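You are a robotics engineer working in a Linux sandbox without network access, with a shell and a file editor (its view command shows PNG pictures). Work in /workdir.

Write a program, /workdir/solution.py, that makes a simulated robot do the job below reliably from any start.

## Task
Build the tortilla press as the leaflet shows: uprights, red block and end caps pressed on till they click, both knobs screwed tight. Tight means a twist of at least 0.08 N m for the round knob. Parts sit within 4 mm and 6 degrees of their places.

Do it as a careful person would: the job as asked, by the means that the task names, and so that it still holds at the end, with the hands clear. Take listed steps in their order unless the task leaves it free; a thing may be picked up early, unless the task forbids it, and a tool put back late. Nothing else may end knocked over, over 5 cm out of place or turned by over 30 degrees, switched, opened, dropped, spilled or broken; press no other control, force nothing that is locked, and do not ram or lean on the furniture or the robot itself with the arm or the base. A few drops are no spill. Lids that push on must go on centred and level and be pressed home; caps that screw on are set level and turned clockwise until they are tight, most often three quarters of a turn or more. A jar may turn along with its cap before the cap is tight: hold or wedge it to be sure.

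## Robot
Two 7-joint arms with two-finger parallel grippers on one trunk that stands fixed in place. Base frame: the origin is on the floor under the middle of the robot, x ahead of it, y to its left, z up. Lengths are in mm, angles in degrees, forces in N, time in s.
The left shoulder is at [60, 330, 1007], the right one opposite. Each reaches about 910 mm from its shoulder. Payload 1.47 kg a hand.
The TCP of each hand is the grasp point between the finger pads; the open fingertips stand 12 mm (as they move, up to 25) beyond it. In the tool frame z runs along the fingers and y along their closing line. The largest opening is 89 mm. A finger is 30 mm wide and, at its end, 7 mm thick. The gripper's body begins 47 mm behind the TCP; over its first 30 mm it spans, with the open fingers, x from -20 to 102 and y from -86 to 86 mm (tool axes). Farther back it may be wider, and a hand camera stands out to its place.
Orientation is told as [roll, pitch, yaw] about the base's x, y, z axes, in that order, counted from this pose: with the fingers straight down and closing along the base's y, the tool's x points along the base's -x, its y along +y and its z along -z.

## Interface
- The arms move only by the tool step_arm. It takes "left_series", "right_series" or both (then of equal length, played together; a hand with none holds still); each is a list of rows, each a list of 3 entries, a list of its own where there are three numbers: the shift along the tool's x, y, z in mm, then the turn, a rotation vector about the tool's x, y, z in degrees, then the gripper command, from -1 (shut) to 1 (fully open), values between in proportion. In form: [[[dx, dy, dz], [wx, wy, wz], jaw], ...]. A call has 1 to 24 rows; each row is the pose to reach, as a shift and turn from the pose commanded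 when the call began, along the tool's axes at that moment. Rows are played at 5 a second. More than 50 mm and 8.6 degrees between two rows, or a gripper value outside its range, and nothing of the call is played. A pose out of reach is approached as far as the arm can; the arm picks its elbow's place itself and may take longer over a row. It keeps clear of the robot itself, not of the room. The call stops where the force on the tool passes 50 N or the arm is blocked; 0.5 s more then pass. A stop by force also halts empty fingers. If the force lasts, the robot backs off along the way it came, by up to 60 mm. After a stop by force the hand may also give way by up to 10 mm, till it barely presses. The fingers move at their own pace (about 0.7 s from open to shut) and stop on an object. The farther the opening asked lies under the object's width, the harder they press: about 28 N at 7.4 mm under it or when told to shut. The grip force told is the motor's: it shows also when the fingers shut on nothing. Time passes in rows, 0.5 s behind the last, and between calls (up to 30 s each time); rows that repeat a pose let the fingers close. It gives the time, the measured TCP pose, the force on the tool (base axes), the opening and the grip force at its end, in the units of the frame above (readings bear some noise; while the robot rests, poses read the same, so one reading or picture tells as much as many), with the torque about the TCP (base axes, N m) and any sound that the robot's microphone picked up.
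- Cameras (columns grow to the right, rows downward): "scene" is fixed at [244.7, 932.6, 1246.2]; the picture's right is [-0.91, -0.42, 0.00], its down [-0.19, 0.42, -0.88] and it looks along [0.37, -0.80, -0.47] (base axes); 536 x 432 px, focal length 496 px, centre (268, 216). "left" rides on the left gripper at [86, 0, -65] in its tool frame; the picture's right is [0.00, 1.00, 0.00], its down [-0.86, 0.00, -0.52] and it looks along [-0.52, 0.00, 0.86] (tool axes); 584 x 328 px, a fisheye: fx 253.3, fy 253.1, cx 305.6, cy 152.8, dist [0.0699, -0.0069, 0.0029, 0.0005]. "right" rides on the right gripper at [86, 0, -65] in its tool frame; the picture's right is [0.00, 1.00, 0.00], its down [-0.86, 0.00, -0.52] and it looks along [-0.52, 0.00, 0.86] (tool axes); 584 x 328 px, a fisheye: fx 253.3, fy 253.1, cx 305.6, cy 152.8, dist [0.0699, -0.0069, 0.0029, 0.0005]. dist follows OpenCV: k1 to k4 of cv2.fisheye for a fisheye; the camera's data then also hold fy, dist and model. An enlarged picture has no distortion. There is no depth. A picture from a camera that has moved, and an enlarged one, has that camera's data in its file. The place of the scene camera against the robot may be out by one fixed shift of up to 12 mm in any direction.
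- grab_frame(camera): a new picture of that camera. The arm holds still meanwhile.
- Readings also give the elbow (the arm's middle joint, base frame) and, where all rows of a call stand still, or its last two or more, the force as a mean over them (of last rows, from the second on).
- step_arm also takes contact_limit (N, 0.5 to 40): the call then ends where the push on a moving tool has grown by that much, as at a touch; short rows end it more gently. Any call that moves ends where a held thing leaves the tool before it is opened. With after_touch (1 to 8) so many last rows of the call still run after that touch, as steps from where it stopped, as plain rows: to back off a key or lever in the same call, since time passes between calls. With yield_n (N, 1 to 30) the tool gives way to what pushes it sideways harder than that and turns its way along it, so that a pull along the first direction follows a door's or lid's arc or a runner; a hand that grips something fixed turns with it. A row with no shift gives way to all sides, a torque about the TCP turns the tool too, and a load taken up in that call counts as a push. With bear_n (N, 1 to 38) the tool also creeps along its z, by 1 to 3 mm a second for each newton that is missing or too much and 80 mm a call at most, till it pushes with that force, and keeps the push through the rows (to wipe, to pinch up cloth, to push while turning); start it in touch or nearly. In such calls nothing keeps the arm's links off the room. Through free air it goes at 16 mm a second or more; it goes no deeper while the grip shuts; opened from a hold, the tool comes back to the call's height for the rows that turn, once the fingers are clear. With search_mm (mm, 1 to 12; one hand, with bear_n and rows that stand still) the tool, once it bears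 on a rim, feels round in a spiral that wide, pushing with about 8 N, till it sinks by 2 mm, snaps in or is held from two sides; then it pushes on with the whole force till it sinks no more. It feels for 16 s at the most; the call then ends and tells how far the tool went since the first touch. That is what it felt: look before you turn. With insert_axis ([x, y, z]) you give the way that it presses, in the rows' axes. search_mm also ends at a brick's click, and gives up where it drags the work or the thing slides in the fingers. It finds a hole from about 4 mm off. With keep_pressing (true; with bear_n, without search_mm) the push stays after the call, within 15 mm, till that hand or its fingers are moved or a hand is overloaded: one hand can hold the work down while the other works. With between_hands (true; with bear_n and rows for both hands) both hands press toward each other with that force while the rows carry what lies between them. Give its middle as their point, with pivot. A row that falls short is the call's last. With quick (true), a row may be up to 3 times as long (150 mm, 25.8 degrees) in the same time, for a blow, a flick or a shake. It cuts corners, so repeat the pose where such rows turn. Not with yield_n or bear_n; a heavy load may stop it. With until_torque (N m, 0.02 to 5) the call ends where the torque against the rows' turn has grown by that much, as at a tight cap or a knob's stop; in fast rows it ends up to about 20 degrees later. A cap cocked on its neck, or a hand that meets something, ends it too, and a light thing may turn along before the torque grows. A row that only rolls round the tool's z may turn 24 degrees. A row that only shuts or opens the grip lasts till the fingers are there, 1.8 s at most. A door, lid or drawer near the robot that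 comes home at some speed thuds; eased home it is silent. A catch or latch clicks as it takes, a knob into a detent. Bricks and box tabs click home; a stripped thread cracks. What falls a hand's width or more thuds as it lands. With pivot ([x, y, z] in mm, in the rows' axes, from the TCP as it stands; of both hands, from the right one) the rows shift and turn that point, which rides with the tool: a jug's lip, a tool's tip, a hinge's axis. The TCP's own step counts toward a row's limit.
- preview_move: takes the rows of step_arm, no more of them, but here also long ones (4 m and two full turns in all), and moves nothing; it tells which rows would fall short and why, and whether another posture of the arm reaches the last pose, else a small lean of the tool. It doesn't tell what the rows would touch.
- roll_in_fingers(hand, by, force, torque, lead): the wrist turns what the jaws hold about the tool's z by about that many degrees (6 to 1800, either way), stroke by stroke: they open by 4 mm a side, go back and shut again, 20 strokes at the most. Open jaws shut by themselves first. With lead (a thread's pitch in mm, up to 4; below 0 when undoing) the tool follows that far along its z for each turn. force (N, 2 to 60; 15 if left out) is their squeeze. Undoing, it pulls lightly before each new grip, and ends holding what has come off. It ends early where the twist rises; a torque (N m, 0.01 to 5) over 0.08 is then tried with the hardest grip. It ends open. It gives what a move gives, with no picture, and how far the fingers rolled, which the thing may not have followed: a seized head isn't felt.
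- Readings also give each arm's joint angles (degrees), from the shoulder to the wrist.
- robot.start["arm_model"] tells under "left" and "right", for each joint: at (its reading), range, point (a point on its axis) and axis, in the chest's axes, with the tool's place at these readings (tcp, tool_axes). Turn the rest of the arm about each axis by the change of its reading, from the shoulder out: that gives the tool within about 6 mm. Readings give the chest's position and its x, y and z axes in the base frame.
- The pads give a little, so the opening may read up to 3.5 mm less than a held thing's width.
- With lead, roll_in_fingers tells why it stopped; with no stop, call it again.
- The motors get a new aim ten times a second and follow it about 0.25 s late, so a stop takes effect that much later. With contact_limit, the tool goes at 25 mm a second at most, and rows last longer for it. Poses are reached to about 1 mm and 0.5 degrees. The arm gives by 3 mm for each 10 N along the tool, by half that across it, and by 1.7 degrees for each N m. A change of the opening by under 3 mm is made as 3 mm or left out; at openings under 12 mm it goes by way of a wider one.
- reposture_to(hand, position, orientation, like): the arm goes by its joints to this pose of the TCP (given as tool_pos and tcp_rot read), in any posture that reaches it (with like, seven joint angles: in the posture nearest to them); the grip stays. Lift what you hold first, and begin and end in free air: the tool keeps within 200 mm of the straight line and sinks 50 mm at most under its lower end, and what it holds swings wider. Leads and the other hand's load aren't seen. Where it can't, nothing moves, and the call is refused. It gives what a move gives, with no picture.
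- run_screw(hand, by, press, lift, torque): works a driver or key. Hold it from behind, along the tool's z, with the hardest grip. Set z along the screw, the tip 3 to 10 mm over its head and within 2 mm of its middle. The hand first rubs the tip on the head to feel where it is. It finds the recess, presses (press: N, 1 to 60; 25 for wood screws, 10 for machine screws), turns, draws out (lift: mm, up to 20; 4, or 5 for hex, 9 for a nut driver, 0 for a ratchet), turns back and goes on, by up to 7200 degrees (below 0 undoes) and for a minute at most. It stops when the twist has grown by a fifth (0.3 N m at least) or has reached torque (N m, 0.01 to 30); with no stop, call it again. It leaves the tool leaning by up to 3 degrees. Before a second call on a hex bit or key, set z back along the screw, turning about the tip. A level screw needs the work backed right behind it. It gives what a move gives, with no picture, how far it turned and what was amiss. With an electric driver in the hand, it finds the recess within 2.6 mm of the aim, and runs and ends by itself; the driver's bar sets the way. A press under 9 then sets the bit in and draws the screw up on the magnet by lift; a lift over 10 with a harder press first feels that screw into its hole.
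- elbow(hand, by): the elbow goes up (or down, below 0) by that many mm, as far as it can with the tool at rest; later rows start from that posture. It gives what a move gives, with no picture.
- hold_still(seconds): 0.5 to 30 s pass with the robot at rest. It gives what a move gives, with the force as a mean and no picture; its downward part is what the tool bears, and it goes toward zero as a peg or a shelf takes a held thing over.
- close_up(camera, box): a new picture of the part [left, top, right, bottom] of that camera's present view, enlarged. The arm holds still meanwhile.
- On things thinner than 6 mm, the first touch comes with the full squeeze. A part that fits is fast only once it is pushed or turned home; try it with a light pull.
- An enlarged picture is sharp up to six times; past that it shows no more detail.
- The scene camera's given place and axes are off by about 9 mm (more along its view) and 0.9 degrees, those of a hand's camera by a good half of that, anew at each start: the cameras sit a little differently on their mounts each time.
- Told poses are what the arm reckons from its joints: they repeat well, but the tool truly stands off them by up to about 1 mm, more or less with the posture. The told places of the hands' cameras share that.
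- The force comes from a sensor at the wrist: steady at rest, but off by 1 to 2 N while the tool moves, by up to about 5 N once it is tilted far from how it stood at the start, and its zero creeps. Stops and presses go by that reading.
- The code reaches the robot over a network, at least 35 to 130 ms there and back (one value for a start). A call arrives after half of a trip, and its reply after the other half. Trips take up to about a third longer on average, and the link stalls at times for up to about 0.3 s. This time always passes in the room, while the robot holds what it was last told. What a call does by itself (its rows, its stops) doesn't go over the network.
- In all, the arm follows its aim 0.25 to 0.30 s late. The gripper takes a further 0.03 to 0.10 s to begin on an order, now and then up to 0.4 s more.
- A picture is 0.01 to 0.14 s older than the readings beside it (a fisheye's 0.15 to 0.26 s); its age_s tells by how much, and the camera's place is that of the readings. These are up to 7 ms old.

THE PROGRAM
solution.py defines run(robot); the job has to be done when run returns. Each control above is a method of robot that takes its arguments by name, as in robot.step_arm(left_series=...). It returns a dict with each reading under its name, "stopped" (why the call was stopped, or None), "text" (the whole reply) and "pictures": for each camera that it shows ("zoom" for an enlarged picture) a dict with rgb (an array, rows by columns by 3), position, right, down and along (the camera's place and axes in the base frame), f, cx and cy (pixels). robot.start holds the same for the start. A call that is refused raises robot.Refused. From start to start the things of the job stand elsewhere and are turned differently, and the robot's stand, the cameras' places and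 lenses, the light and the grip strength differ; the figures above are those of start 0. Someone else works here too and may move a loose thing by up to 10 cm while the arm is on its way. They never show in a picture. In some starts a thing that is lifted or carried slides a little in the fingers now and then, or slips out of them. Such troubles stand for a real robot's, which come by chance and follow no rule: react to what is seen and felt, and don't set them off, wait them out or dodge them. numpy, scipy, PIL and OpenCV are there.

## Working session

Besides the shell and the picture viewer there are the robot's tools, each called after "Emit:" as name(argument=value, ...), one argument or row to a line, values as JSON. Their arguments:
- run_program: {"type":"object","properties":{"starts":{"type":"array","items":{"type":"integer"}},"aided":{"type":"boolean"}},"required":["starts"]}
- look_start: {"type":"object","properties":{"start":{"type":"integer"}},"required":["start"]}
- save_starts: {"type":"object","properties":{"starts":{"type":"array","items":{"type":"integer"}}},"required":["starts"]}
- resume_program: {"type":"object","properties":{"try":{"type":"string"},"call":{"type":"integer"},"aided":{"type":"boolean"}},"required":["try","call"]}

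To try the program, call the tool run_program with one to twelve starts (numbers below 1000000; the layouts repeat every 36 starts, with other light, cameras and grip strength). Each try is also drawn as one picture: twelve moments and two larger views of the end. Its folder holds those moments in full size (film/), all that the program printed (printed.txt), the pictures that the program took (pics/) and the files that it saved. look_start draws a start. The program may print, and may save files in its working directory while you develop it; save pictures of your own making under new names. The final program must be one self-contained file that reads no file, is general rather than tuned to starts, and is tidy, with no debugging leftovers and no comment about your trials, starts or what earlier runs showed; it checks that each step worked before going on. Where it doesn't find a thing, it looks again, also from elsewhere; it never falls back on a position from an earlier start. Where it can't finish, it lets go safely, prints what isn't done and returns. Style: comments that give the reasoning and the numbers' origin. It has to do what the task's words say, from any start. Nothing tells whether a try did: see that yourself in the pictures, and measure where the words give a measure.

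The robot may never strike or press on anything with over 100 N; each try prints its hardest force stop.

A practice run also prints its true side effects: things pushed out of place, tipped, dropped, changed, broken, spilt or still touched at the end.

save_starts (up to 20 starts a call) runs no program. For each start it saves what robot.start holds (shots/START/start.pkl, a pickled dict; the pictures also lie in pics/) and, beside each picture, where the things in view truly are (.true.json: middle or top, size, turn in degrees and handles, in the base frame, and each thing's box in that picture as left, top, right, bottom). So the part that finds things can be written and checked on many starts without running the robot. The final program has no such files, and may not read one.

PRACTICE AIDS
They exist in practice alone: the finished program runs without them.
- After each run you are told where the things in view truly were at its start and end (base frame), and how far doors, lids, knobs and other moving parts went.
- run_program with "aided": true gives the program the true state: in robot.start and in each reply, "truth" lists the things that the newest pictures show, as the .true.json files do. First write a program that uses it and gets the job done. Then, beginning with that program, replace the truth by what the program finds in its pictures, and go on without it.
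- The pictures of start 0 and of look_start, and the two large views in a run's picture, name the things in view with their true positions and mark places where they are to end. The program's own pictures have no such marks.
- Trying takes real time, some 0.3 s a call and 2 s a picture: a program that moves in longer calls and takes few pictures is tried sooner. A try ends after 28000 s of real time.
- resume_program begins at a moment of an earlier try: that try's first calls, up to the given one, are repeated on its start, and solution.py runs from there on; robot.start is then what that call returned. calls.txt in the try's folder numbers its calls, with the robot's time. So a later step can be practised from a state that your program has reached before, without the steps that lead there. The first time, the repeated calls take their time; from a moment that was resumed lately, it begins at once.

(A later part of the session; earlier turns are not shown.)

```bash
cd /workdir; ls runs/035_start5 runs/035_start23 | head -40; cat dev/lg; for s in 5 23; do echo == $s; grep -n -i "force" runs/035_start$s/calls_log.txt | grep -i "stop" | cut -c1-300 | head -10; done
```

```text
runs/035_start23:
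calls.txt
calls_log.txt
cp_0260_finding_the_kit.json
cp_0307_setting_the_base_straight.json
cp_0320_taken_cheek.json
cp_0372_the_first_cheek.json
cp_0422_taken_cheek.json
cp_0458_the_second_cheek.json
cp_0473_taken_post.json
cp_0524_the_first_post.json
cp_0616_taken_post.json
cp_0662_the_second_post.json
cp_0675_taken_plate.json
cp_0744_the_plate.json
cp_0757_taken_long_pin.json
cp_0786_the_long_pin.json
cp_0800_taken_block.json
cp_0845_the_block.json
cp_0858_taken_lever.json
cp_0894_the_lever.json
cp_0906_taken_short_pin.json
cp_0933_the_short_pin.json
cp_0945_taken_cap.json
cp_0971_backed.json
cp_0992_the_short_pins_cap.json
cp_1016_taken_cap.json
cp_1040_backed.json
cp_1062_the_long_pins_cap.json
cp_1100_taken_knob.json
cp_1120_knob_set.json
cp_1230_the_plates_knob.json
cp_1255_taken_knob.json
cp_1275_knob_set.json
cp_1313_the_levers_knob.json
cp_1391_setting_plate_and_lever_straight.json
film
film.png
log.txt
ov_078_survey_a.jpg
#!/bin/bash
# lg RUN START [N]: tail of the log
grep -v "^search [a-z ]* *[[(]\|^ *[~^]*$" /workdir/runs/$1_start$2/log.txt | sed 's/np.float64//g; s/\([0-9]\.[0-9][0-9]\)[0-9]*/\1/g; s/  */ /g' | tail -${3:-20} | cut -c1-${4:-190}
== 5
316:#316 t=484.0 step_arm {'left_series': 16, 'contact_limit': 4} l p=[593.0, 87.6, 845.6] r=[0.2, 0.1, 94.8] F=[0.3, 0.1, 1.3] M=[0.0, 0.05, 0.0] o=0.0 g=20.5 q=[4, 32, 24, 97, -15, 54, -51] || stopped in row 16 (left hand): the force on the tool changed by as much as was asked; the commanded pose 
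351:#351 t=536.5 step_arm {'right_series': 13, 'contact_limit': 2.5} r p=[497.4, 288.1, 786.6] r=[0.0, 30.2, -119.7] F=[-0.3, 0.8, -0.2] M=[-0.04, -0.1, -0.05] o=36.3 g=26.9 q=[34, 57, 26, 78, -39, 21, 16] || stopped in row 13 (right hand): the force on the tool changed by as much as was asked; the 
402:#402 t=617.7 step_arm {'right_series': 8, 'contact_limit': 8} r p=[507.1, 80.5, 827.5] r=[-1.0, -45.2, 6.1] F=[-0.6, 0.9, -0.9] M=[-0.09, -0.11, -0.1] o=35.9 g=27.3 q=[62, 27, -17, 116, -81, 23, -63] || stopped in row 5 (right hand): the force on the tool changed by as much as was asked; the com
409:#409 t=631.6 step_arm {'right_series': 15, 'contact_limit': 4} r p=[529.0, 83.3, 846.1] r=[0.1, -0.1, -85.6] F=[-0.5, 1.0, -0.7] M=[-0.15, -0.07, 0.0] o=0.0 g=22.1 q=[44, 37, -3, 85, 2, 58, -54] || stopped in row 15 (right hand): the force on the tool changed by as much as was asked; the command
442:#442 t=694.7 step_arm {'right_series': 11, 'contact_limit': 2.5} r p=[583.5, 5.8, 810.2] r=[0.1, 29.8, -120.0] F=[-0.1, 1.1, -0.4] M=[-0.02, -0.08, -0.05] o=35.9 g=26.4 q=[15, 31, 18, 115, 30, 11, -59] || stopped in row 8 (right hand): the force on the tool changed by as much as was asked; the c
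506:#506 t=792.4 step_arm {'right_series': 16, 'contact_limit': 4} r p=[602.6, -122.4, 890.1] r=[0.0, 0.1, -85.5] F=[-0.9, 1.0, 0.0] M=[-0.17, -0.12, 0.0] o=0.0 g=21.7 q=[18, 25, 4, 96, -2, 58, -72] || stopped in row 16 (right hand): the force on the tool changed by as much as was asked; the command
539:#539 t=854.0 step_arm {'right_series': 12, 'contact_limit': 2.5} r p=[560.7, -33.6, 807.1] r=[0.1, 15.2, -119.9] F=[-0.9, 1.1, 0.3] M=[-0.11, -0.17, -0.05] o=35.9 g=27.1 q=[21, 26, 8, 115, 9, 26, -40] || stopped in row 9 (right hand): the force on the tool changed by as much as was asked; the co
599:#599 t=950.5 step_arm {'left_series': 16, 'contact_limit': 4} l p=[552.8, -126.9, 889.4] r=[-0.2, -0.2, 94.5] F=[-0.3, 0.8, 1.1] M=[-0.15, -0.04, 0.0] o=0.0 g=19.8 q=[50, 46, -12, 63, 8, 72, -47] || stopped in row 16 (left hand): the force on the tool changed by as much as was asked; the command
646:#646 t=1012.1 step_arm {'left_series': 5, 'contact_limit': 3} l p=[567.5, -8.7, 820.8] r=[-0.1, -0.1, 94.4] F=[0.3, 0.8, -1.3] M=[-0.19, 0.21, -0.03] o=44.0 g=26.7 q=[45, 37, -14, 91, 10, 53, -58] || stopped in row 5 (left hand): the force on the tool changed by as much as was asked; the command
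725:#725 t=1107.2 step_arm {'right_series': 5, 'contact_limit': 6} r p=[410.2, 72.8, 823.7] r=[-0.1, -0.2, 5.6] F=[-1.1, 0.1, -0.6] M=[-0.08, -0.14, -0.03] o=20.0 g=26.7 q=[-1, 38, 58, 110, -40, 54, -110] || stopped in row 5 (right hand): the force on the tool changed by as much as was asked; the co
== 23
344:#344 t=521.1 step_arm {'left_series': 9, 'contact_limit': 8} l p=[620.4, 74.1, 827.0] r=[-0.3, -45.6, -0.6] F=[2.0, -0.6, 0.3] M=[0.07, 0.11, 0.06] o=36.4 g=27.9 q=[71, 39, -39, 124, 32, -14, -168] || stopped in row 6 (left hand): the force on the tool changed by as much as was asked; the comman
355:#355 t=541.9 step_arm {'left_series': 15, 'contact_limit': 4} l p=[643.9, 73.9, 845.8] r=[-0.4, -0.1, -90.5] F=[0.8, -1.1, 1.7] M=[0.17, 0.14, 0.0] o=0.0 g=22.1 q=[25, 40, -2, 80, 2, 60, 112] || stopped in row 15 (left hand): the force on the tool changed by as much as was asked; the commanded p
388:#388 t=593.1 step_arm {'left_series': 11, 'contact_limit': 2.5} l p=[660.4, 334.0, 781.1] r=[-0.1, -0.5, -59.8] F=[1.0, -0.8, 1.4] M=[0.13, 0.17, 0.0] o=36.0 g=27.7 q=[12, 39, -15, 95, 13, 47, 112] || stopped in row 9 (left hand): the force on the tool changed by as much as was asked; the comman
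447:#447 t=688.4 step_arm {'left_series': 15, 'contact_limit': 4} l p=[579.7, 73.8, 845.9] r=[-0.1, 0.2, -90.2] F=[0.7, -0.6, 1.3] M=[0.06, 0.14, -0.03] o=0.0 g=22.9 q=[68, 41, -52, 97, 36, 60, 94] || stopped in row 15 (left hand): the force on the tool changed by as much as was asked; the commanded
495:#495 t=758.3 step_arm {'right_series': 9, 'contact_limit': 8} r p=[612.1, -135.1, 815.1] r=[-0.2, -44.8, 0.6] F=[0.5, 0.1, -0.5] M=[-0.03, 0.05, -0.01] o=36.0 g=27.9 q=[16, 24, 2, 119, -117, 15, -50] || stopped in row 5 (right hand): the force on the tool changed by as much as was asked; the com
506:#506 t=777.4 step_arm {'right_series': 15, 'contact_limit': 4} r p=[635.9, -135.8, 889.5] r=[0.0, -0.1, 89.6] F=[0.3, 0.0, 0.8] M=[0.0, 0.07, 0.0] o=0.0 g=21.9 q=[19, 30, -1, 88, 0, 61, 109] || stopped in row 15 (right hand): the force on the tool changed by as much as was asked; the commanded p
562:#562 t=914.0 step_arm {'right_series': 12, 'contact_limit': 2.5} r p=[563.3, -58.4, 805.0] r=[-0.6, 45.2, -150.4] F=[0.9, 0.2, 0.4] M=[-0.05, 0.04, 0.0] o=36.0 g=28.3 q=[59, 36, -41, 134, -36, -37, 43] || stopped in row 10 (right hand): the force on the tool changed by as much as was asked; the 
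593:#593 t=985.1 step_arm {'right_series': 12, 'contact_limit': 2.5} r p=[611.5, -30.7, 807.9] r=[-0.3, 0.2, -30.1] F=[1.1, 0.1, 0.7] M=[-0.05, 0.13, -0.01] o=36.0 g=27.7 q=[22, 41, 9, 85, -7, 54, -117] || stopped in row 8 (right hand): the force on the tool changed by as much as was asked; the comm
652:#652 t=1065.4 step_arm {'right_series': 15, 'contact_limit': 4} r p=[585.9, -135.5, 889.7] r=[0.0, 0.1, -90.4] F=[1.1, 0.2, 0.8] M=[-0.01, 0.16, 0.01] o=0.0 g=21.7 q=[-38, 67, 90, 97, -67, 87, -31] || stopped in row 15 (right hand): the force on the tool changed by as much as was asked; the comm
701:#701 t=1132.9 step_arm {'left_series': 5, 'contact_limit': 3} l p=[610.3, -12.9, 828.8] r=[-0.4, 15.1, 89.6] F=[1.7, -0.8, -2.0] M=[0.06, 0.22, 0.0] o=43.9 g=27.7 q=[8, 41, 26, 90, -4, 45, -60] || stopped in row 4 (left hand): the force on the tool changed by as much as was asked; the commanded 
```

```bash
cd /workdir; for s in 1 2 3 5 6 7 18 23; do echo == $s; grep -o "|| .*" runs/035_start$s/calls_log.txt | sed 's/[0-9.]\+/N/g' | cut -c1-130 | sort | uniq -c | sort -rn | grep -v "changed by as much"; done
```

```text
== 1
    229 || every row is in reach
     54 || fingers rolled: N | strokes: N
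      8 || fingers rolled: N | strokes: N | stopped: the twist at the wrist rose to the torque asked for
      7 || heard: snap
      6 || left hand would fall short: row N, N, N, N, N, N, N (row N: joint N at its end (N is at the shoulder); short by N mm and N degr
      4 || right hand would fall short: row N, N, N, N, N, N, N, N, N (row N: joint N at its end (N is at the shoulder); short by N mm and
      4 || left hand would fall short: row N, N, N, N, N, N, N, N (row N: joint N at its end (N is at the shoulder); short by N mm and N d
      3 || right hand would fall short: row N, N, N (row N: joint N at its end (N is at the shoulder); short by N mm and N degrees; anothe
      3 || left hand would fall short: row N, N, N, N, N, N, N, N, N, N, N, N, N (row N: joint N at its end (N is at the shoulder); short 
      3 || left hand would fall short: row N, N, N, N, N, N, N, N, N (row N: joint N at its end (N is at the shoulder); short by N mm and 
      3 || left hand would fall short: row N, N, N, N, N, N (row N: joint N at its end (N is at the shoulder); short by N mm and N degrees
      3 || left hand would fall short: row N, N, N, N, N (row N: joint N at its end (N is at the shoulder); short by N mm and N degrees; a
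      3 || left hand would fall short: row N, N (row N: joint N at its end (N is at the shoulder); short by N mm and N degrees; another po
      2 || right hand would fall short: row N, N, N, N, N, N, N (row N: joint N at its end (N is at the shoulder); short by N mm and N deg
      2 || right hand would fall short: row N, N, N, N, N, N (row N: joint N at its end (N is at the shoulder); short by N mm and N degree
      2 || right hand would fall short: row N, N (row N: joint N at its end (N is at the shoulder); short by N mm and N degrees; another p
      2 || left hand would fall short: row N, N, N, N, N, N, N (row N: joint N, N at its end (N is at the shoulder); short by N mm and N d
      2 || left hand would fall short: row N (row N: joint N at its end (N is at the shoulder); short by N mm and N degrees; another postu
      2 || left hand out of reach, approached as far as the arm can: row N (row N: joint N at its end (N is at the shoulder); short by N m
      1 || the right tool went since the first touch: [N, -N, -N] | stopped in row N (right hand): it sank and bears again, or is held fro
      1 || the left tool went since the first touch: [-N, -N, -N] | stopped in row N (left hand): it sank and bears again, or is held from
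      1 || stopped in row N (left hand): the held thing left the tool; the commanded pose is now the measured one
      1 || right hand would fall short: row N, N, N, N, N, N, N, N, N, N, N, N, N, N, N, N, N, N, N, N, N, N, N (row N: joint N at its end
      1 || right hand would fall short: row N, N, N, N, N, N, N, N, N, N, N, N, N, N, N, N, N, N, N, N, N (row N: joint N, N at its end (N
      1 || right hand would fall short: row N, N, N, N, N, N, N, N, N, N, N, N, N, N, N (row N: joint N, N at its end (N is at the shoulde
      1 || right hand would fall short: row N, N, N, N, N, N, N, N, N, N, N, N, N, N (row N: joint N at its end (N is at the shoulder); sh
      1 || right hand would fall short: row N, N, N, N, N, N, N, N, N, N, N, N, N (row N: joint N at its end (N is at the shoulder); short
      1 || right hand would fall short: row N, N, N, N, N, N, N, N (row N: joint N at its end (N is at the shoulder); short by N mm and N 
      1 || right hand would fall short: row N (row N: joint N at its end (N is at the shoulder); short by N mm and N degrees; another post
      1 || right hand out of reach, approached as far as the arm can: row N (row N: joint N at its end (N is at the shoulder); short by N 
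      1 || left hand would fall short: row N, N, N, N, N, N, N, N, N, N, N, N, N, N, N (row N: joint N at its end (N is at the shoulder); 
      1 || left hand would fall short: row N, N, N, N, N, N, N, N, N, N, N, N, N, N (row N: joint N at its end (N is at the shoulder); sho
      1 || left hand would fall short: row N, N, N, N, N, N, N, N, N, N, N, N (row N: joint N at its end (N is at the shoulder); short by 
      1 || left hand would fall short: row N, N, N, N, N, N, N, N, N, N, N (row N: joint N, N at its end (N is at the shoulder); short by 
      1 || left hand would fall short: row N, N, N, N, N, N, N, N, N, N, N (row N: joint N at its end (N is at the shoulder); short by N m
      1 || left hand would fall short: row N, N, N, N, N, N, N, N, N, N (row N: joint N at its end (N is at the shoulder); short by N mm a
      1 || left hand would fall short: row N, N, N, N, N, N, N, N (row N: the arm would meet the robot's body; short by N mm and N degrees
      1 || left hand would fall short: row N, N, N, N (row N: joint N at its end (N is at the shoulder); short by N mm and N degrees; anot
      1 || left hand would fall short: row N (row N: the arm would meet the other arm; short by N mm and N degrees; another posture of the
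      1 || left hand would fall short: row N (row N: joint N, N at its end (N is at the shoulder); short by N mm and N degrees; another po
== 2
    189 || every row is in reach
     52 || fingers rolled: N | strokes: N
      7 || right hand would fall short: row N, N, N, N, N, N, N, N, N (row N: joint N at its end (N is at the shoulder); short by N mm and
      7 || heard: snap
      4 || right hand would fall short: row N, N (row N: joint N at its end (N is at the shoulder); short by N mm and N degrees; another p
      4 || left hand would fall short: row N, N, N, N, N, N, N, N (row N: joint N at its end (N is at the shoulder); short by N mm and N d
      4 || left hand would fall short: row N, N (row N: joint N at its end (N is at the shoulder); short by N mm and N degrees; another po
      4 || fingers rolled: N | strokes: N | stopped: the twist at the wrist rose to the torque asked for
      3 || left hand would fall short: row N, N, N, N, N, N, N, N, N (row N: joint N at its end (N is at the shoulder); short by N mm and 
      3 || left hand would fall short: row N, N, N, N, N, N, N (row N: joint N at its end (N is at the shoulder); short by N mm and N degr
      3 || left hand would fall short: row N (row N: joint N at its end (N is at the shoulder); short by N mm and N degrees; another postu
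      2 || right hand would fall short: row N, N, N, N, N, N, N, N, N, N, N, N, N (row N: joint N at its end (N is at the shoulder); short
      2 || right hand out of reach, approached as far as the arm can: row N (row N: joint N at its end (N is at the shoulder); short by N 
      2 || left hand would fall short: row N, N, N, N, N, N, N, N, N, N, N, N, N, N, N, N, N, N, N, N, N, N, N (row N: joint N at its end 
      2 || left hand would fall short: row N, N, N, N, N, N, N, N, N, N (row N: joint N at its end (N is at the shoulder); short by N mm a
      2 || left hand would fall short: row N, N, N (row N: joint N, N at its end (N is at the shoulder); short by N mm and N degrees; anot
      2 || left hand would fall short: row N, N, N (row N: joint N at its end (N is at the shoulder); short by N mm and N degrees; another
      1 || the right tool went since the first touch: [N, N, N]
      1 || the right tool went since the first touch: [N, -N, -N] | stopped in row N (right hand): it sank and bears again, or is held fro
      1 || stopped in row N (right hand): the held thing left the tool; the commanded pose is now the measured one
      1 || right hand would fall short: row N, N, N, N, N, N, N, N, N, N, N, N, N, N, N (row N: joint N at its end (N is at the shoulder);
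      1 || right hand would fall short: row N, N, N, N, N, N, N, N, N, N (row N: joint N at its end (N is at the shoulder); short by N mm 
      1 || right hand would fall short: row N, N, N, N, N, N, N, N, N (row N: joint N, N at its end (N is at the shoulder); short by N mm 
      1 || right hand would fall short: row N, N, N, N, N, N, N (row N: joint N at its end (N is at the shoulder); short by N mm and N deg
      1 || right hand would fall short: row N, N, N, N, N, N (row N: joint N, N at its end (N is at the shoulder); short by N mm and N deg
      1 || right hand would fall short: row N, N, N, N, N, N (row N: joint N at its end (N is at the shoulder); short by N mm and N degree
      1 || right hand would fall short: row N, N, N, N, N (row N: joint N at its end (N is at the shoulder); short by N mm and N degrees; 
      1 || right hand would fall short: row N, N, N, N (row N: joint N at its end (N is at the shoulder); short by N mm and N degrees; ano
      1 || right hand would fall short: row N, N, N (row N: joint N at its end (N is at the shoulder); short by N mm and N degrees; anothe
      1 || left hand would fall short: row N, N, N, N, N, N, N, N, N, N, N, N, N (row N: joint N at its end (N is at the shoulder); short 
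      1 || left hand would fall short: row N, N, N, N, N, N, N, N, N, N, N (row N: joint N at its end (N is at the shoulder); short by N m
      1 || left hand would fall short: row N, N, N, N, N, N, N, N, N (row N: joint N, N at its end (N is at the shoulder); short by N mm a
      1 || left hand would fall short: row N, N, N, N, N (row N: joint N, N at its end (N is at the shoulder); short by N mm and N degrees
      1 || left hand would fall short: row N, N (row N: joint N, N at its end (N is at the shoulder); short by N mm and N degrees; another
      1 || left hand would fall short: row N (row N: the arm would meet the robot's body; short by N mm and N degrees; another posture of 
      1 || left hand would fall short: row N (row N: the arm would meet the other arm; short by N mm and N degrees; another posture of the
== 3
    194 || every row is in reach
     54 || fingers rolled: N | strokes: N
      8 || left hand would fall short: row N, N (row N: joint N at its end (N is at the shoulder); short by N mm and N degrees; another po
      8 || fingers rolled: N | strokes: N | stopped: the twist at the wrist rose to the torque asked for
      7 || left hand would fall short: row N, N, N, N, N, N, N, N, N (row N: joint N at its end (N is at the shoulder); short by N mm and 
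      7 || heard: snap
      6 || right hand would fall short: row N, N, N, N, N, N, N, N, N (row N: joint N at its end (N is at the shoulder); short by N mm and
      4 || left hand would fall short: row N, N, N, N, N, N, N, N (row N: joint N at its end (N is at the shoulder); short by N mm and N d
      3 || right hand would fall short: row N, N, N, N, N (row N: joint N at its end (N is at the shoulder); short by N mm and N degrees; 
      3 || right hand would fall short: row N, N, N, N (row N: joint N at its end (N is at the shoulder); short by N mm and N degrees; ano
      3 || left hand would fall short: row N, N, N, N, N, N, N, N, N, N (row N: joint N at its end (N is at the shoulder); short by N mm a
      3 || left hand would fall short: row N, N, N, N, N (row N: joint N at its end (N is at the shoulder); short by N mm and N degrees; a
      3 || left hand would fall short: row N, N, N, N (row N: joint N at its end (N is at the shoulder); short by N mm and N degrees; anot
      2 || right hand would fall short: row N, N, N (row N: joint N at its end (N is at the shoulder); short by N mm and N degrees; anothe
      2 || left hand would fall short: row N, N, N, N, N, N, N, N, N, N, N, N, N (row N: joint N at its end (N is at the shoulder); short 
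      2 || left hand would fall short: row N, N, N, N, N, N, N (row N: joint N at its end (N is at the shoulder); short by N mm and N degr
      2 || left hand would fall short: row N, N, N (row N: joint N at its end (N is at the shoulder); short by N mm and N degrees; another
      1 || right hand would fall short: row N, N, N, N, N, N, N, N, N, N, N, N, N, N (row N: joint N at its end (N is at the shoulder); sh
      1 || right hand would fall short: row N, N, N, N, N, N, N, N, N, N, N, N, N (row N: joint N at its end (N is at the shoulder); short
      1 || right hand would fall short: row N, N, N, N, N, N, N, N (row N: joint N at its end (N is at the shoulder); short by N mm and N 
      1 || right hand would fall short: row N, N, N, N, N, N, N (row N: joint N, N at its end (N is at the shoulder); short by N mm and N 
      1 || right hand would fall short: row N, N, N, N, N, N, N (row N: joint N at its end (N is at the shoulder); short by N mm and N deg
      1 || right hand would fall short: row N (row N: the arm would meet the other arm; short by N mm and N degrees; another posture of th
      1 || right hand out of reach, approached as far as the arm can: row N (row N: joint N at its end (N is at the shoulder); short by N 
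      1 || left hand would fall short: row N, N, N, N, N, N, N, N, N, N, N, N, N, N, N, N, N, N, N, N, N, N, N (row N: joint N at its end 
      1 || left hand would fall short: row N, N, N, N, N, N, N, N, N, N, N, N (row N: joint N at its end (N is at the shoulder); short by 
      1 || left hand would fall short: row N, N, N, N, N, N, N, N, N, N, N (row N: joint N at its end (N is at the shoulder); short by N m
      1 || left hand would fall short: row N, N, N, N, N, N, N (row N: joint N, N at its end (N is at the shoulder); short by N mm and N d
      1 || left hand would fall short: row N, N, N, N, N, N (row N: joint N at its end (N is at the shoulder); short by N mm and N degrees
      1 || left hand would fall short: row N, N, N, N (row N: joint N, N at its end (N is at the shoulder); short by N mm and N degrees; a
      1 || left hand out of reach, approached as far as the arm can: row N (row N: joint N at its end (N is at the shoulder); short by N m
== 5
    202 || every row is in reach
    147 || stops so far: N, the hardest at N N
     58 || stops so far: N, the hardest at N N | fingers rolled: N | strokes: N
      7 || heard: snap
      6 || stops so far: N, the hardest at N N | fingers rolled: N | strokes: N | stopped: the twist at the wrist rose to the torque asked
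      5 || right hand would fall short: row N, N, N, N, N, N, N, N, N, N (row N: joint N at its end (N is at the shoulder); short by N mm 
      4 || left hand would fall short: row N, N, N, N, N, N, N, N, N (row N: joint N at its end (N is at the shoulder); short by N mm and 
      4 || fingers rolled: N | strokes: N
      3 || right hand would fall short: row N, N, N, N, N, N, N, N, N (row N: joint N at its end (N is at the shoulder); short by N mm and
      3 || right hand would fall short: row N, N, N, N, N, N, N, N (row N: joint N at its end (N is at the shoulder); short by N mm and N 
      3 || left hand would fall short: row N, N, N (row N: joint N at its end (N is at the shoulder); short by N mm and N degrees; another
      3 || left hand would fall short: row N, N (row N: joint N at its end (N is at the shoulder); short by N mm and N degrees; another po
      2 || right hand would fall short: row N, N, N, N, N, N, N (row N: joint N at its end (N is at the shoulder); short by N mm and N deg
< truncated lines 125-184 >
... at the shoulder); short by N mm and N degr
      1 || left hand would fall short: row N, N, N, N (row N: the arm would meet the other arm; short by N mm and N degrees; another postu
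      1 || left hand would fall short: row N, N (row N: joint N, N at its end (N is at the shoulder); short by N mm and N degrees; another
      1 || left hand out of reach, approached as far as the arm can: row N (row N: the arm would meet the robot's body; short by N mm and 
      1 || left hand out of reach, approached as far as the arm can: row N (row N: joint N at its end (N is at the shoulder); short by N m
== 7
    192 || every row is in reach
     51 || fingers rolled: N | strokes: N
      7 || heard: snap
      6 || left hand would fall short: row N, N, N, N, N, N, N, N, N (row N: joint N at its end (N is at the shoulder); short by N mm and 
      5 || right hand would fall short: row N, N, N, N, N, N, N, N, N (row N: joint N at its end (N is at the shoulder); short by N mm and
      5 || left hand would fall short: row N, N, N, N, N, N, N, N (row N: joint N at its end (N is at the shoulder); short by N mm and N d
      4 || right hand would fall short: row N, N, N (row N: joint N at its end (N is at the shoulder); short by N mm and N degrees; anothe
      4 || left hand would fall short: row N, N, N, N, N, N, N (row N: joint N at its end (N is at the shoulder); short by N mm and N degr
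      4 || left hand would fall short: row N, N, N (row N: joint N at its end (N is at the shoulder); short by N mm and N degrees; another
      4 || fingers rolled: N | strokes: N | stopped: the twist at the wrist rose to the torque asked for
      3 || right hand would fall short: row N, N, N, N, N, N, N, N, N, N (row N: joint N at its end (N is at the shoulder); short by N mm 
      3 || left hand would fall short: row N, N, N, N (row N: joint N at its end (N is at the shoulder); short by N mm and N degrees; anot
      3 || left hand would fall short: row N, N (row N: joint N at its end (N is at the shoulder); short by N mm and N degrees; another po
      2 || right hand would fall short: row N, N, N, N, N, N, N, N (row N: joint N at its end (N is at the shoulder); short by N mm and N 
      2 || right hand would fall short: row N, N (row N: joint N at its end (N is at the shoulder); short by N mm and N degrees; another p
      2 || left hand would fall short: row N, N, N, N, N, N, N, N, N, N, N, N, N, N, N, N, N, N, N, N (row N: joint N at its end (N is at 
      2 || left hand would fall short: row N, N, N, N, N, N, N, N, N, N, N, N, N (row N: joint N at its end (N is at the shoulder); short 
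      2 || left hand would fall short: row N, N, N, N, N, N, N, N, N, N, N (row N: joint N at its end (N is at the shoulder); short by N m
      2 || left hand would fall short: row N, N, N, N, N, N, N, N, N, N (row N: joint N at its end (N is at the shoulder); short by N mm a
      2 || left hand would fall short: row N (row N: joint N at its end (N is at the shoulder); short by N mm and N degrees; another postu
      1 || the left tool went since the first touch: [-N, -N, -N] | stopped in row N (left hand): it sank and bears again, or is held from
      1 || right hand would fall short: row N, N, N, N, N, N, N, N, N, N, N, N, N (row N: joint N at its end (N is at the shoulder); short
      1 || right hand would fall short: row N, N, N, N, N, N, N (row N: joint N at its end (N is at the shoulder); short by N mm and N deg
      1 || right hand would fall short: row N, N, N, N, N, N (row N: joint N at its end (N is at the shoulder); short by N mm and N degree
      1 || right hand would fall short: row N, N, N, N, N (row N: the arm is stretched; short by N mm and N degrees; another posture of th
      1 || right hand would fall short: row N, N, N, N (row N: joint N at its end (N is at the shoulder); short by N mm and N degrees; ano
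      1 || right hand would fall short: row N (row N: joint N at its end (N is at the shoulder); short by N mm and N degrees; another post
      1 || left hand would fall short: row N, N, N, N, N, N, N, N, N, N, N, N, N, N, N, N, N, N, N (row N: joint N at its end (N is at the
      1 || left hand would fall short: row N, N, N, N, N, N, N, N, N, N, N, N, N, N (row N: joint N at its end (N is at the shoulder); sho
      1 || left hand would fall short: row N, N, N, N, N, N (row N: joint N at its end (N is at the shoulder); short by N mm and N degrees
      1 || left hand would fall short: row N, N, N, N, N (row N: joint N at its end (N is at the shoulder); short by N mm and N degrees; a
      1 || left hand would fall short: row N, N, N, N (row N: the arm would meet the robot's body; short by N mm and N degrees; another po
      1 || left hand out of reach, approached as far as the arm can: row N (row N: joint N at its end (N is at the shoulder); short by N m
== 18
    207 || every row is in reach
     71 || fingers rolled: N | strokes: N
      7 || right hand would fall short: row N, N (row N: joint N at its end (N is at the shoulder); short by N mm and N degrees; another p
      7 || heard: snap
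      6 || right hand would fall short: row N, N, N, N, N, N, N, N, N, N (row N: joint N at its end (N is at the shoulder); short by N mm 
      6 || left hand would fall short: row N, N, N, N, N, N, N, N, N (row N: joint N at its end (N is at the shoulder); short by N mm and 
      5 || right hand would fall short: row N, N, N, N, N, N, N, N, N, N, N (row N: joint N at its end (N is at the shoulder); short by N 
      4 || right hand would fall short: row N, N, N, N, N, N, N, N, N (row N: joint N at its end (N is at the shoulder); short by N mm and
      4 || right hand would fall short: row N, N, N (row N: joint N at its end (N is at the shoulder); short by N mm and N degrees; anothe
      4 || left hand would fall short: row N, N, N, N, N, N, N (row N: joint N at its end (N is at the shoulder); short by N mm and N degr
      4 || left hand would fall short: row N, N, N, N (row N: joint N at its end (N is at the shoulder); short by N mm and N degrees; anot
      4 || fingers rolled: N | strokes: N | stopped: the twist at the wrist rose to the torque asked for
      3 || right hand would fall short: row N, N, N, N, N, N, N (row N: joint N at its end (N is at the shoulder); short by N mm and N deg
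      3 || right hand would fall short: row N, N, N, N (row N: joint N at its end (N is at the shoulder); short by N mm and N degrees; ano
      3 || left hand would fall short: row N, N, N, N, N, N, N, N, N, N, N (row N: joint N at its end (N is at the shoulder); short by N m
      3 || left hand would fall short: row N, N, N, N, N, N, N, N, N, N (row N: joint N at its end (N is at the shoulder); short by N mm a
      3 || left hand would fall short: row N, N, N, N, N, N, N, N (row N: joint N at its end (N is at the shoulder); short by N mm and N d
      3 || left hand would fall short: row N, N, N (row N: joint N at its end (N is at the shoulder); short by N mm and N degrees; another
      2 || right hand would fall short: row N, N, N, N, N, N, N, N, N, N, N, N, N, N, N, N (row N: joint N at its end (N is at the shoulde
      2 || right hand would fall short: row N, N, N, N, N, N, N, N (row N: joint N at its end (N is at the shoulder); short by N mm and N 
      2 || left hand would fall short: row N, N, N, N, N, N (row N: joint N at its end (N is at the shoulder); short by N mm and N degrees
      2 || left hand would fall short: row N, N, N, N, N (row N: joint N at its end (N is at the shoulder); short by N mm and N degrees; a
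      2 || left hand out of reach, approached as far as the arm can: row N (row N: joint N at its end (N is at the shoulder); short by N m
      1 || the left tool went since the first touch: [N, N, -N]
      1 || the left tool went since the first touch: [-N, N, -N] | stopped in row N (left hand): it sank and bears again, or is held from 
      1 || right hand would fall short: row N, N, N, N, N, N, N, N, N, N, N, N, N, N, N, N, N, N, N, N, N, N, N (row N: joint N at its end
      1 || right hand would fall short: row N, N, N, N, N, N, N, N, N, N, N, N, N, N, N (row N: joint N at its end (N is at the shoulder);
      1 || right hand would fall short: row N, N, N, N, N, N, N, N, N, N, N, N, N, N (row N: joint N at its end (N is at the shoulder); sh
      1 || right hand would fall short: row N, N, N, N, N, N, N (row N: the arm would meet the other arm; short by N mm and N degrees; ano
      1 || right hand would fall short: row N, N, N, N, N, N (row N: the arm is stretched; short by N mm and N degrees; another posture of
      1 || right hand would fall short: row N, N, N, N, N, N (row N: joint N at its end (N is at the shoulder); short by N mm and N degree
      1 || right hand would fall short: row N, N, N, N, N (row N: joint N at its end (N is at the shoulder); short by N mm and N degrees; 
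      1 || right hand would fall short: row N (row N: joint N at its end (N is at the shoulder); short by N mm and N degrees; another post
      1 || right hand out of reach, approached as far as the arm can: row N (row N: joint N at its end (N is at the shoulder); short by N 
      1 || left hand would fall short: row N, N, N, N, N, N, N, N, N, N, N, N, N, N, N, N, N (row N: joint N at its end (N is at the shoul
      1 || left hand would fall short: row N, N, N, N, N, N, N, N, N, N, N, N, N, N (row N: joint N at its end (N is at the shoulder); sho
      1 || left hand would fall short: row N, N, N, N, N, N, N, N, N, N, N, N (row N: the arm would meet the robot's body; short by N mm a
      1 || left hand would fall short: row N, N, N, N, N, N, N, N, N, N, N, N (row N: joint N at its end (N is at the shoulder); short by 
      1 || left hand would fall short: row N, N, N, N, N (row N: the arm would meet the other arm; short by N mm and N degrees; another po
      1 || left hand would fall short: row N, N, N, N (row N: the arm would meet the other arm; short by N mm and N degrees; another postu
      1 || left hand would fall short: row N, N (row N: the arm is stretched; short by N mm and N degrees; another posture of the arm reac
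      1 || left hand would fall short: row N, N (row N: joint N at its end (N is at the shoulder); short by N mm and N degrees; another po
      1 || left hand would fall short: row N (row N: the arm would meet the other arm; short by N mm and N degrees; another posture of the
      1 || left hand out of reach, approached as far as the arm can: row N (row N: the arm would meet the robot's body; short by N mm and 
== 23
    252 || stops so far: N, the hardest at N N
    202 || every row is in reach
     57 || stops so far: N, the hardest at N N | fingers rolled: N | strokes: N
     10 || right hand would fall short: row N, N, N, N, N, N, N, N, N (row N: joint N at its end (N is at the shoulder); short by N mm and
      9 || left hand would fall short: row N, N (row N: joint N at its end (N is at the shoulder); short by N mm and N degrees; another po
      8 || stops so far: N, the hardest at N N | fingers rolled: N | strokes: N | stopped: the twist at the wrist rose to the torque asked
      8 || left hand would fall short: row N, N, N, N, N, N, N, N, N (row N: joint N at its end (N is at the shoulder); short by N mm and 
      5 || heard: snap
      4 || right hand would fall short: row N, N, N, N, N, N, N, N (row N: joint N at its end (N is at the shoulder); short by N mm and N 
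      4 || right hand would fall short: row N, N (row N: joint N at its end (N is at the shoulder); short by N mm and N degrees; another p
      4 || left hand would fall short: row N, N, N, N, N, N, N, N (row N: joint N at its end (N is at the shoulder); short by N mm and N d
      3 || right hand would fall short: row N, N, N (row N: joint N at its end (N is at the shoulder); short by N mm and N degrees; anothe
      3 || left hand would fall short: row N, N, N (row N: joint N at its end (N is at the shoulder); short by N mm and N degrees; another
      2 || right hand would fall short: row N, N, N, N, N, N, N, N, N, N (row N: joint N at its end (N is at the shoulder); short by N mm 
      2 || right hand would fall short: row N, N, N, N, N, N, N (row N: the arm is stretched; short by N mm and N degrees; another posture
      2 || right hand would fall short: row N, N, N, N, N, N, N (row N: joint N at its end (N is at the shoulder); short by N mm and N deg
      2 || right hand would fall short: row N, N, N, N, N, N (row N: joint N at its end (N is at the shoulder); short by N mm and N degree
      2 || left hand would fall short: row N, N, N, N, N, N, N, N, N, N (row N: joint N at its end (N is at the shoulder); short by N mm a
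      2 || left hand would fall short: row N, N, N, N (row N: joint N at its end (N is at the shoulder); short by N mm and N degrees; anot
      2 || heard: snap | stops so far: N, the hardest at N N
      1 || stops so far: N, the hardest at N N | stopped in row N (left hand): the force on the tool passed its limit at N N (the readings
      1 || right hand would fall short: row N, N, N, N, N, N, N, N, N, N, N, N, N, N, N, N (row N: joint N at its end (N is at the shoulde
      1 || right hand would fall short: row N, N, N, N, N, N, N, N, N, N, N, N, N, N, N (row N: joint N at its end (N is at the shoulder);
      1 || right hand would fall short: row N, N, N, N, N, N, N, N, N, N, N (row N: joint N at its end (N is at the shoulder); short by N 
      1 || right hand would fall short: row N, N, N, N, N (row N: joint N at its end (N is at the shoulder); short by N mm and N degrees; 
      1 || right hand would fall short: row N, N, N, N (row N: joint N at its end (N is at the shoulder); short by N mm and N degrees; ano
      1 || left hand would fall short: row N, N, N, N, N, N, N, N, N, N, N, N, N, N, N, N (row N: joint N at its end (N is at the shoulder
      1 || left hand would fall short: row N, N, N, N, N, N, N, N, N, N, N, N (row N: the arm would meet the robot's body; short by N mm a
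      1 || left hand would fall short: row N, N, N, N, N, N, N, N, N, N, N (row N: joint N at its end (N is at the shoulder); short by N m
      1 || left hand would fall short: row N, N, N, N, N, N, N, N (row N: joint N, N at its end (N is at the shoulder); short by N mm and 
      1 || left hand would fall short: row N, N, N, N, N, N, N (row N: joint N at its end (N is at the shoulder); short by N mm and N degr
      1 || left hand would fall short: row N, N, N, N, N (row N: joint N, N at its end (N is at the shoulder); short by N mm and N degrees
      1 || left hand would fall short: row N, N, N, N, N (row N: joint N at its end (N is at the shoulder); short by N mm and N degrees; a
      1 || left hand would fall short: row N, N, N (row N: the arm is stretched; short by N mm and N degrees; another posture of the arm r
      1 || left hand would fall short: row N (row N: joint N at its end (N is at the shoulder); short by N mm and N degrees; another postu
```

```bash
cd /workdir; for s in 5 23; do echo == $s; n=$(grep -n -m1 "stops so far" runs/035_start$s/calls_log.txt | cut -d: -f1); sed -n "$((n-5)),$((n+4))p" runs/035_start$s/calls_log.txt | cut -c1-420; done
```

```text
== 5
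#1093 t=1631.5 step_arm {'left_series': 6, 'contact_limit': 8} l p=[520.8, -70.1, 843.5] r=[0.0, 0.0, -173.9] F=[-0.3, 0.7, 1.0] M=[-0.12, -0.05, -0.01] o=38.9 g=0.2 q=[37, 34, 5, 90, -4, 56, 49]
#1094 t=1637.7 roll_in_fingers {'hand': 'left', 'by': 42, 'torque': 0.15, 'lead': 1} l p=[520.6, -70.2, 843.3] r=[-0.1, 0.0, 144.0] F=[-0.3, 0.6, 1.2] M=[-0.1, -0.05, 0.0] o=42.2 g=0.0 q=[31, 35, 13, 90, -9, 56, 10] || fingers rolled: 42.0 | strokes: 1
#1095 t=1639.5 step_arm {'left_series': 6, 'contact_limit': 8} l p=[520.9, -69.8, 842.9] r=[0.0, -0.2, -173.9] F=[-0.3, 1.1, 1.4] M=[-0.17, -0.05, -0.01] o=38.9 g=0.0 q=[37, 34, 5, 90, -3, 56, 49]
#1096 t=1645.7 roll_in_fingers {'hand': 'left', 'by': 42, 'torque': 0.15, 'lead': 1} l p=[520.8, -69.9, 842.8] r=[-0.1, -0.1, 144.1] F=[-0.3, 0.6, 1.2] M=[-0.1, -0.04, -0.01] o=42.2 g=0.0 q=[31, 35, 13, 90, -9, 56, 10] || fingers rolled: 42.0 | strokes: 1
#1097 t=1647.5 step_arm {'left_series': 6, 'contact_limit': 8} l p=[520.8, -71.0, 843.5] r=[0.1, -0.2, -173.9] F=[-0.4, 1.2, 1.0] M=[-0.19, -0.07, 0.0] o=39.2 g=0.1 q=[37, 34, 5, 90, -3, 56, 49]
#1098 t=1651.1 roll_in_fingers {'hand': 'left', 'by': 42, 'torque': 0.15, 'lead': 1} l p=[522.1, -69.1, 842.0] r=[-0.1, 0.4, 175.2] F=[-0.7, 3.0, -2.5] M=[-0.05, -0.05, 0.01] o=28.5 g=27.2 q=[35, 34, 7, 91, -5, 55, 39] || stops so far: 1, the hardest at 50 N | stopped: the force on the tool passed its limit at 50 N (the readings are from after the stop); the commanded pose is now the measured one | fingers rolled: 8.
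#1099 t=1652.5 step_arm {'left_series': 2, 'contact_limit': 8} l p=[521.6, -71.7, 845.9] r=[0.1, -0.1, -174.2] F=[-0.3, 0.9, 1.5] M=[-0.14, -0.05, -0.01] o=39.2 g=0.1 q=[37, 34, 5, 90, -3, 56, 49] || stops so far: 1, the hardest at 50 N
#1100 t=1658.3 roll_in_fingers {'hand': 'left', 'by': 42, 'torque': 0.15, 'lead': 1} l p=[522.2, -67.5, 846.5] r=[0.0, 0.2, 143.8] F=[0.0, 0.9, 1.5] M=[-0.15, 0.0, 0.0] o=41.1 g=0.0 q=[30, 34, 13, 90, -9, 56, 10] || stops so far: 1, the hardest at 50 N | fingers rolled: 42.0 | strokes: 1
#1101 t=1660.1 step_arm {'left_series': 6, 'contact_limit': 8} l p=[520.4, -69.7, 842.7] r=[0.1, 0.1, -174.0] F=[-0.4, 0.6, 1.2] M=[-0.1, -0.07, -0.01] o=38.1 g=0.1 q=[37, 34, 5, 91, -4, 55, 49] || stops so far: 1, the hardest at 50 N
#1102 t=1666.0 roll_in_fingers {'hand': 'left', 'by': 42, 'torque': 0.15, 'lead': 1} l p=[520.6, -67.5, 844.1] r=[-0.1, 0.1, 143.8] F=[-0.3, 0.7, 1.0] M=[-0.12, -0.05, 0.0] o=42.2 g=0.0 q=[31, 34, 13, 91, -9, 56, 10] || stops so far: 1, the hardest at 50 N | fingers rolled: 42.0 | strokes: 1
== 23
#969 t=1518.7 step_arm {'left_series': 8} l p=[519.1, -126.1, 854.6] r=[43.9, 10.2, -145.9] F=[2.1, -0.3, 0.4] M=[0.04, 0.23, -0.13] o=0.0 g=18.9 q=[49, 29, -9, 121, -23, -16, 98]
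#970 t=1520.5 step_arm {'left_series': 6, 'contact_limit': 3} l p=[526.3, -126.8, 854.8] r=[43.9, 10.2, -145.9] F=[2.1, -0.5, 0.3] M=[0.07, 0.23, -0.12] o=0.0 g=19.0 q=[47, 30, -8, 120, -24, -16, 98]
#971 t=1523.0 step_arm {'left_series': 9, 'contact_limit': 3} l p=[534.1, -126.9, 854.6] r=[43.8, 10.2, -146.0] F=[-0.6, 0.2, 0.1] M=[0.1, 0.27, -0.14] o=0.0 g=19.3 q=[44, 30, -6, 118, -25, -15, 97]
#972 t=1524.2 step_arm {'right_series': 3, 'contact_limit': 4} r p=[677.5, -135.4, 863.1] r=[0.0, -0.5, -179.8] F=[2.1, 0.0, 0.1] M=[0.01, 0.32, 0.01] o=20.0 g=27.9 q=[-12, 51, 47, 74, -37, 71, 36]
#973 t=1525.5 step_arm {'right_series': 3, 'contact_limit': 4} r p=[675.1, -135.7, 863.3] r=[0.0, -0.4, 179.6] F=[2.1, 0.0, 0.2] M=[0.01, 0.31, 0.0] o=20.0 g=27.6 q=[-12, 50, 47, 74, -36, 71, 36]
#974 t=1526.5 step_arm {'right_series': 4, 'contact_limit': 4} r p=[674.5, -135.5, 863.2] r=[0.0, -0.4, 179.6] F=[2.1, 0.2, 0.4] M=[-0.03, 0.32, 0.0] o=20.0 g=27.4 q=[-12, 50, 47, 75, -36, 71, 36] || stops so far: 1, the hardest at 54 N | stopped in row 3 (left hand): the force on the tool passed its limit at 54 N (the readings are from after the stop); the commanded pose is now the measured one
#975 t=1527.5 step_arm {'right_series': 2, 'bear_n': 9, 'insert_axis': [-1.0, 0.0, 0.01]} r p=[670.7, -135.7, 862.8] r=[0.0, -0.4, 179.6] F=[2.0, 0.0, 0.3] M=[0.0, 0.31, 0.0] o=20.0 g=28.0 q=[-13, 50, 47, 76, -36, 70, 37] || stops so far: 1, the hardest at 54 N
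#976 t=1528.5 step_arm {'right_series': 2, 'left_series': 2} l p=[535.5, -126.9, 854.6] r=[43.9, 10.2, -146.1] F=[2.1, -0.4, 0.3] M=[0.06, 0.21, -0.12] o=0.0 g=0.0 q=[44, 31, -5, 118, -25, -15, 97] r p=[670.2, -136.0, 862.9] r=[0.0, -0.3, 179.7] F=[4.8, 0.1, -0.2] M=[0.02, 0.23, 0.03] o=20.0 g=28.0 q=[-13, 49, 47, 77, -36, 70, 37] || stops so far: 1, the hardest at 54 N
#977 t=1529.6 step_arm {'right_series': 2, 'left_series': 2} l p=[536.6, -126.6, 854.6] r=[43.9, 10.2, -146.1] F=[2.0, -0.6, 0.5] M=[0.09, 0.22, -0.1] o=0.0 g=0.0 q=[44, 31, -5, 118, -25, -15, 97] r p=[670.1, -136.0, 863.0] r=[0.0, -0.1, 179.7] F=[6.8, 0.2, -0.7] M=[0.02, 0.17, 0.05] o=20.0 g=27.5 q=[-13, 49, 47, 77, -36, 70, 37] || stops so far: 1, the hardest at 54 N
#978 t=1530.6 step_arm {'right_series': 2, 'left_series': 2} l p=[539.2, -127.2, 854.4] r=[43.9, 10.2, -146.2] F=[-0.5, 0.0, 0.7] M=[0.05, 0.26, -0.17] o=0.0 g=0.1 q=[43, 31, -4, 118, -26, -15, 97] r p=[669.0, -136.2, 863.6] r=[0.0, 0.1, 179.6] F=[10.5, 0.9, -1.3] M=[0.04, 0.14, 0.06] o=20.0 g=27.7 q=[-14, 49, 48, 78, -36, 69, 37] || stops so far: 1, the hardest at 54 N
```

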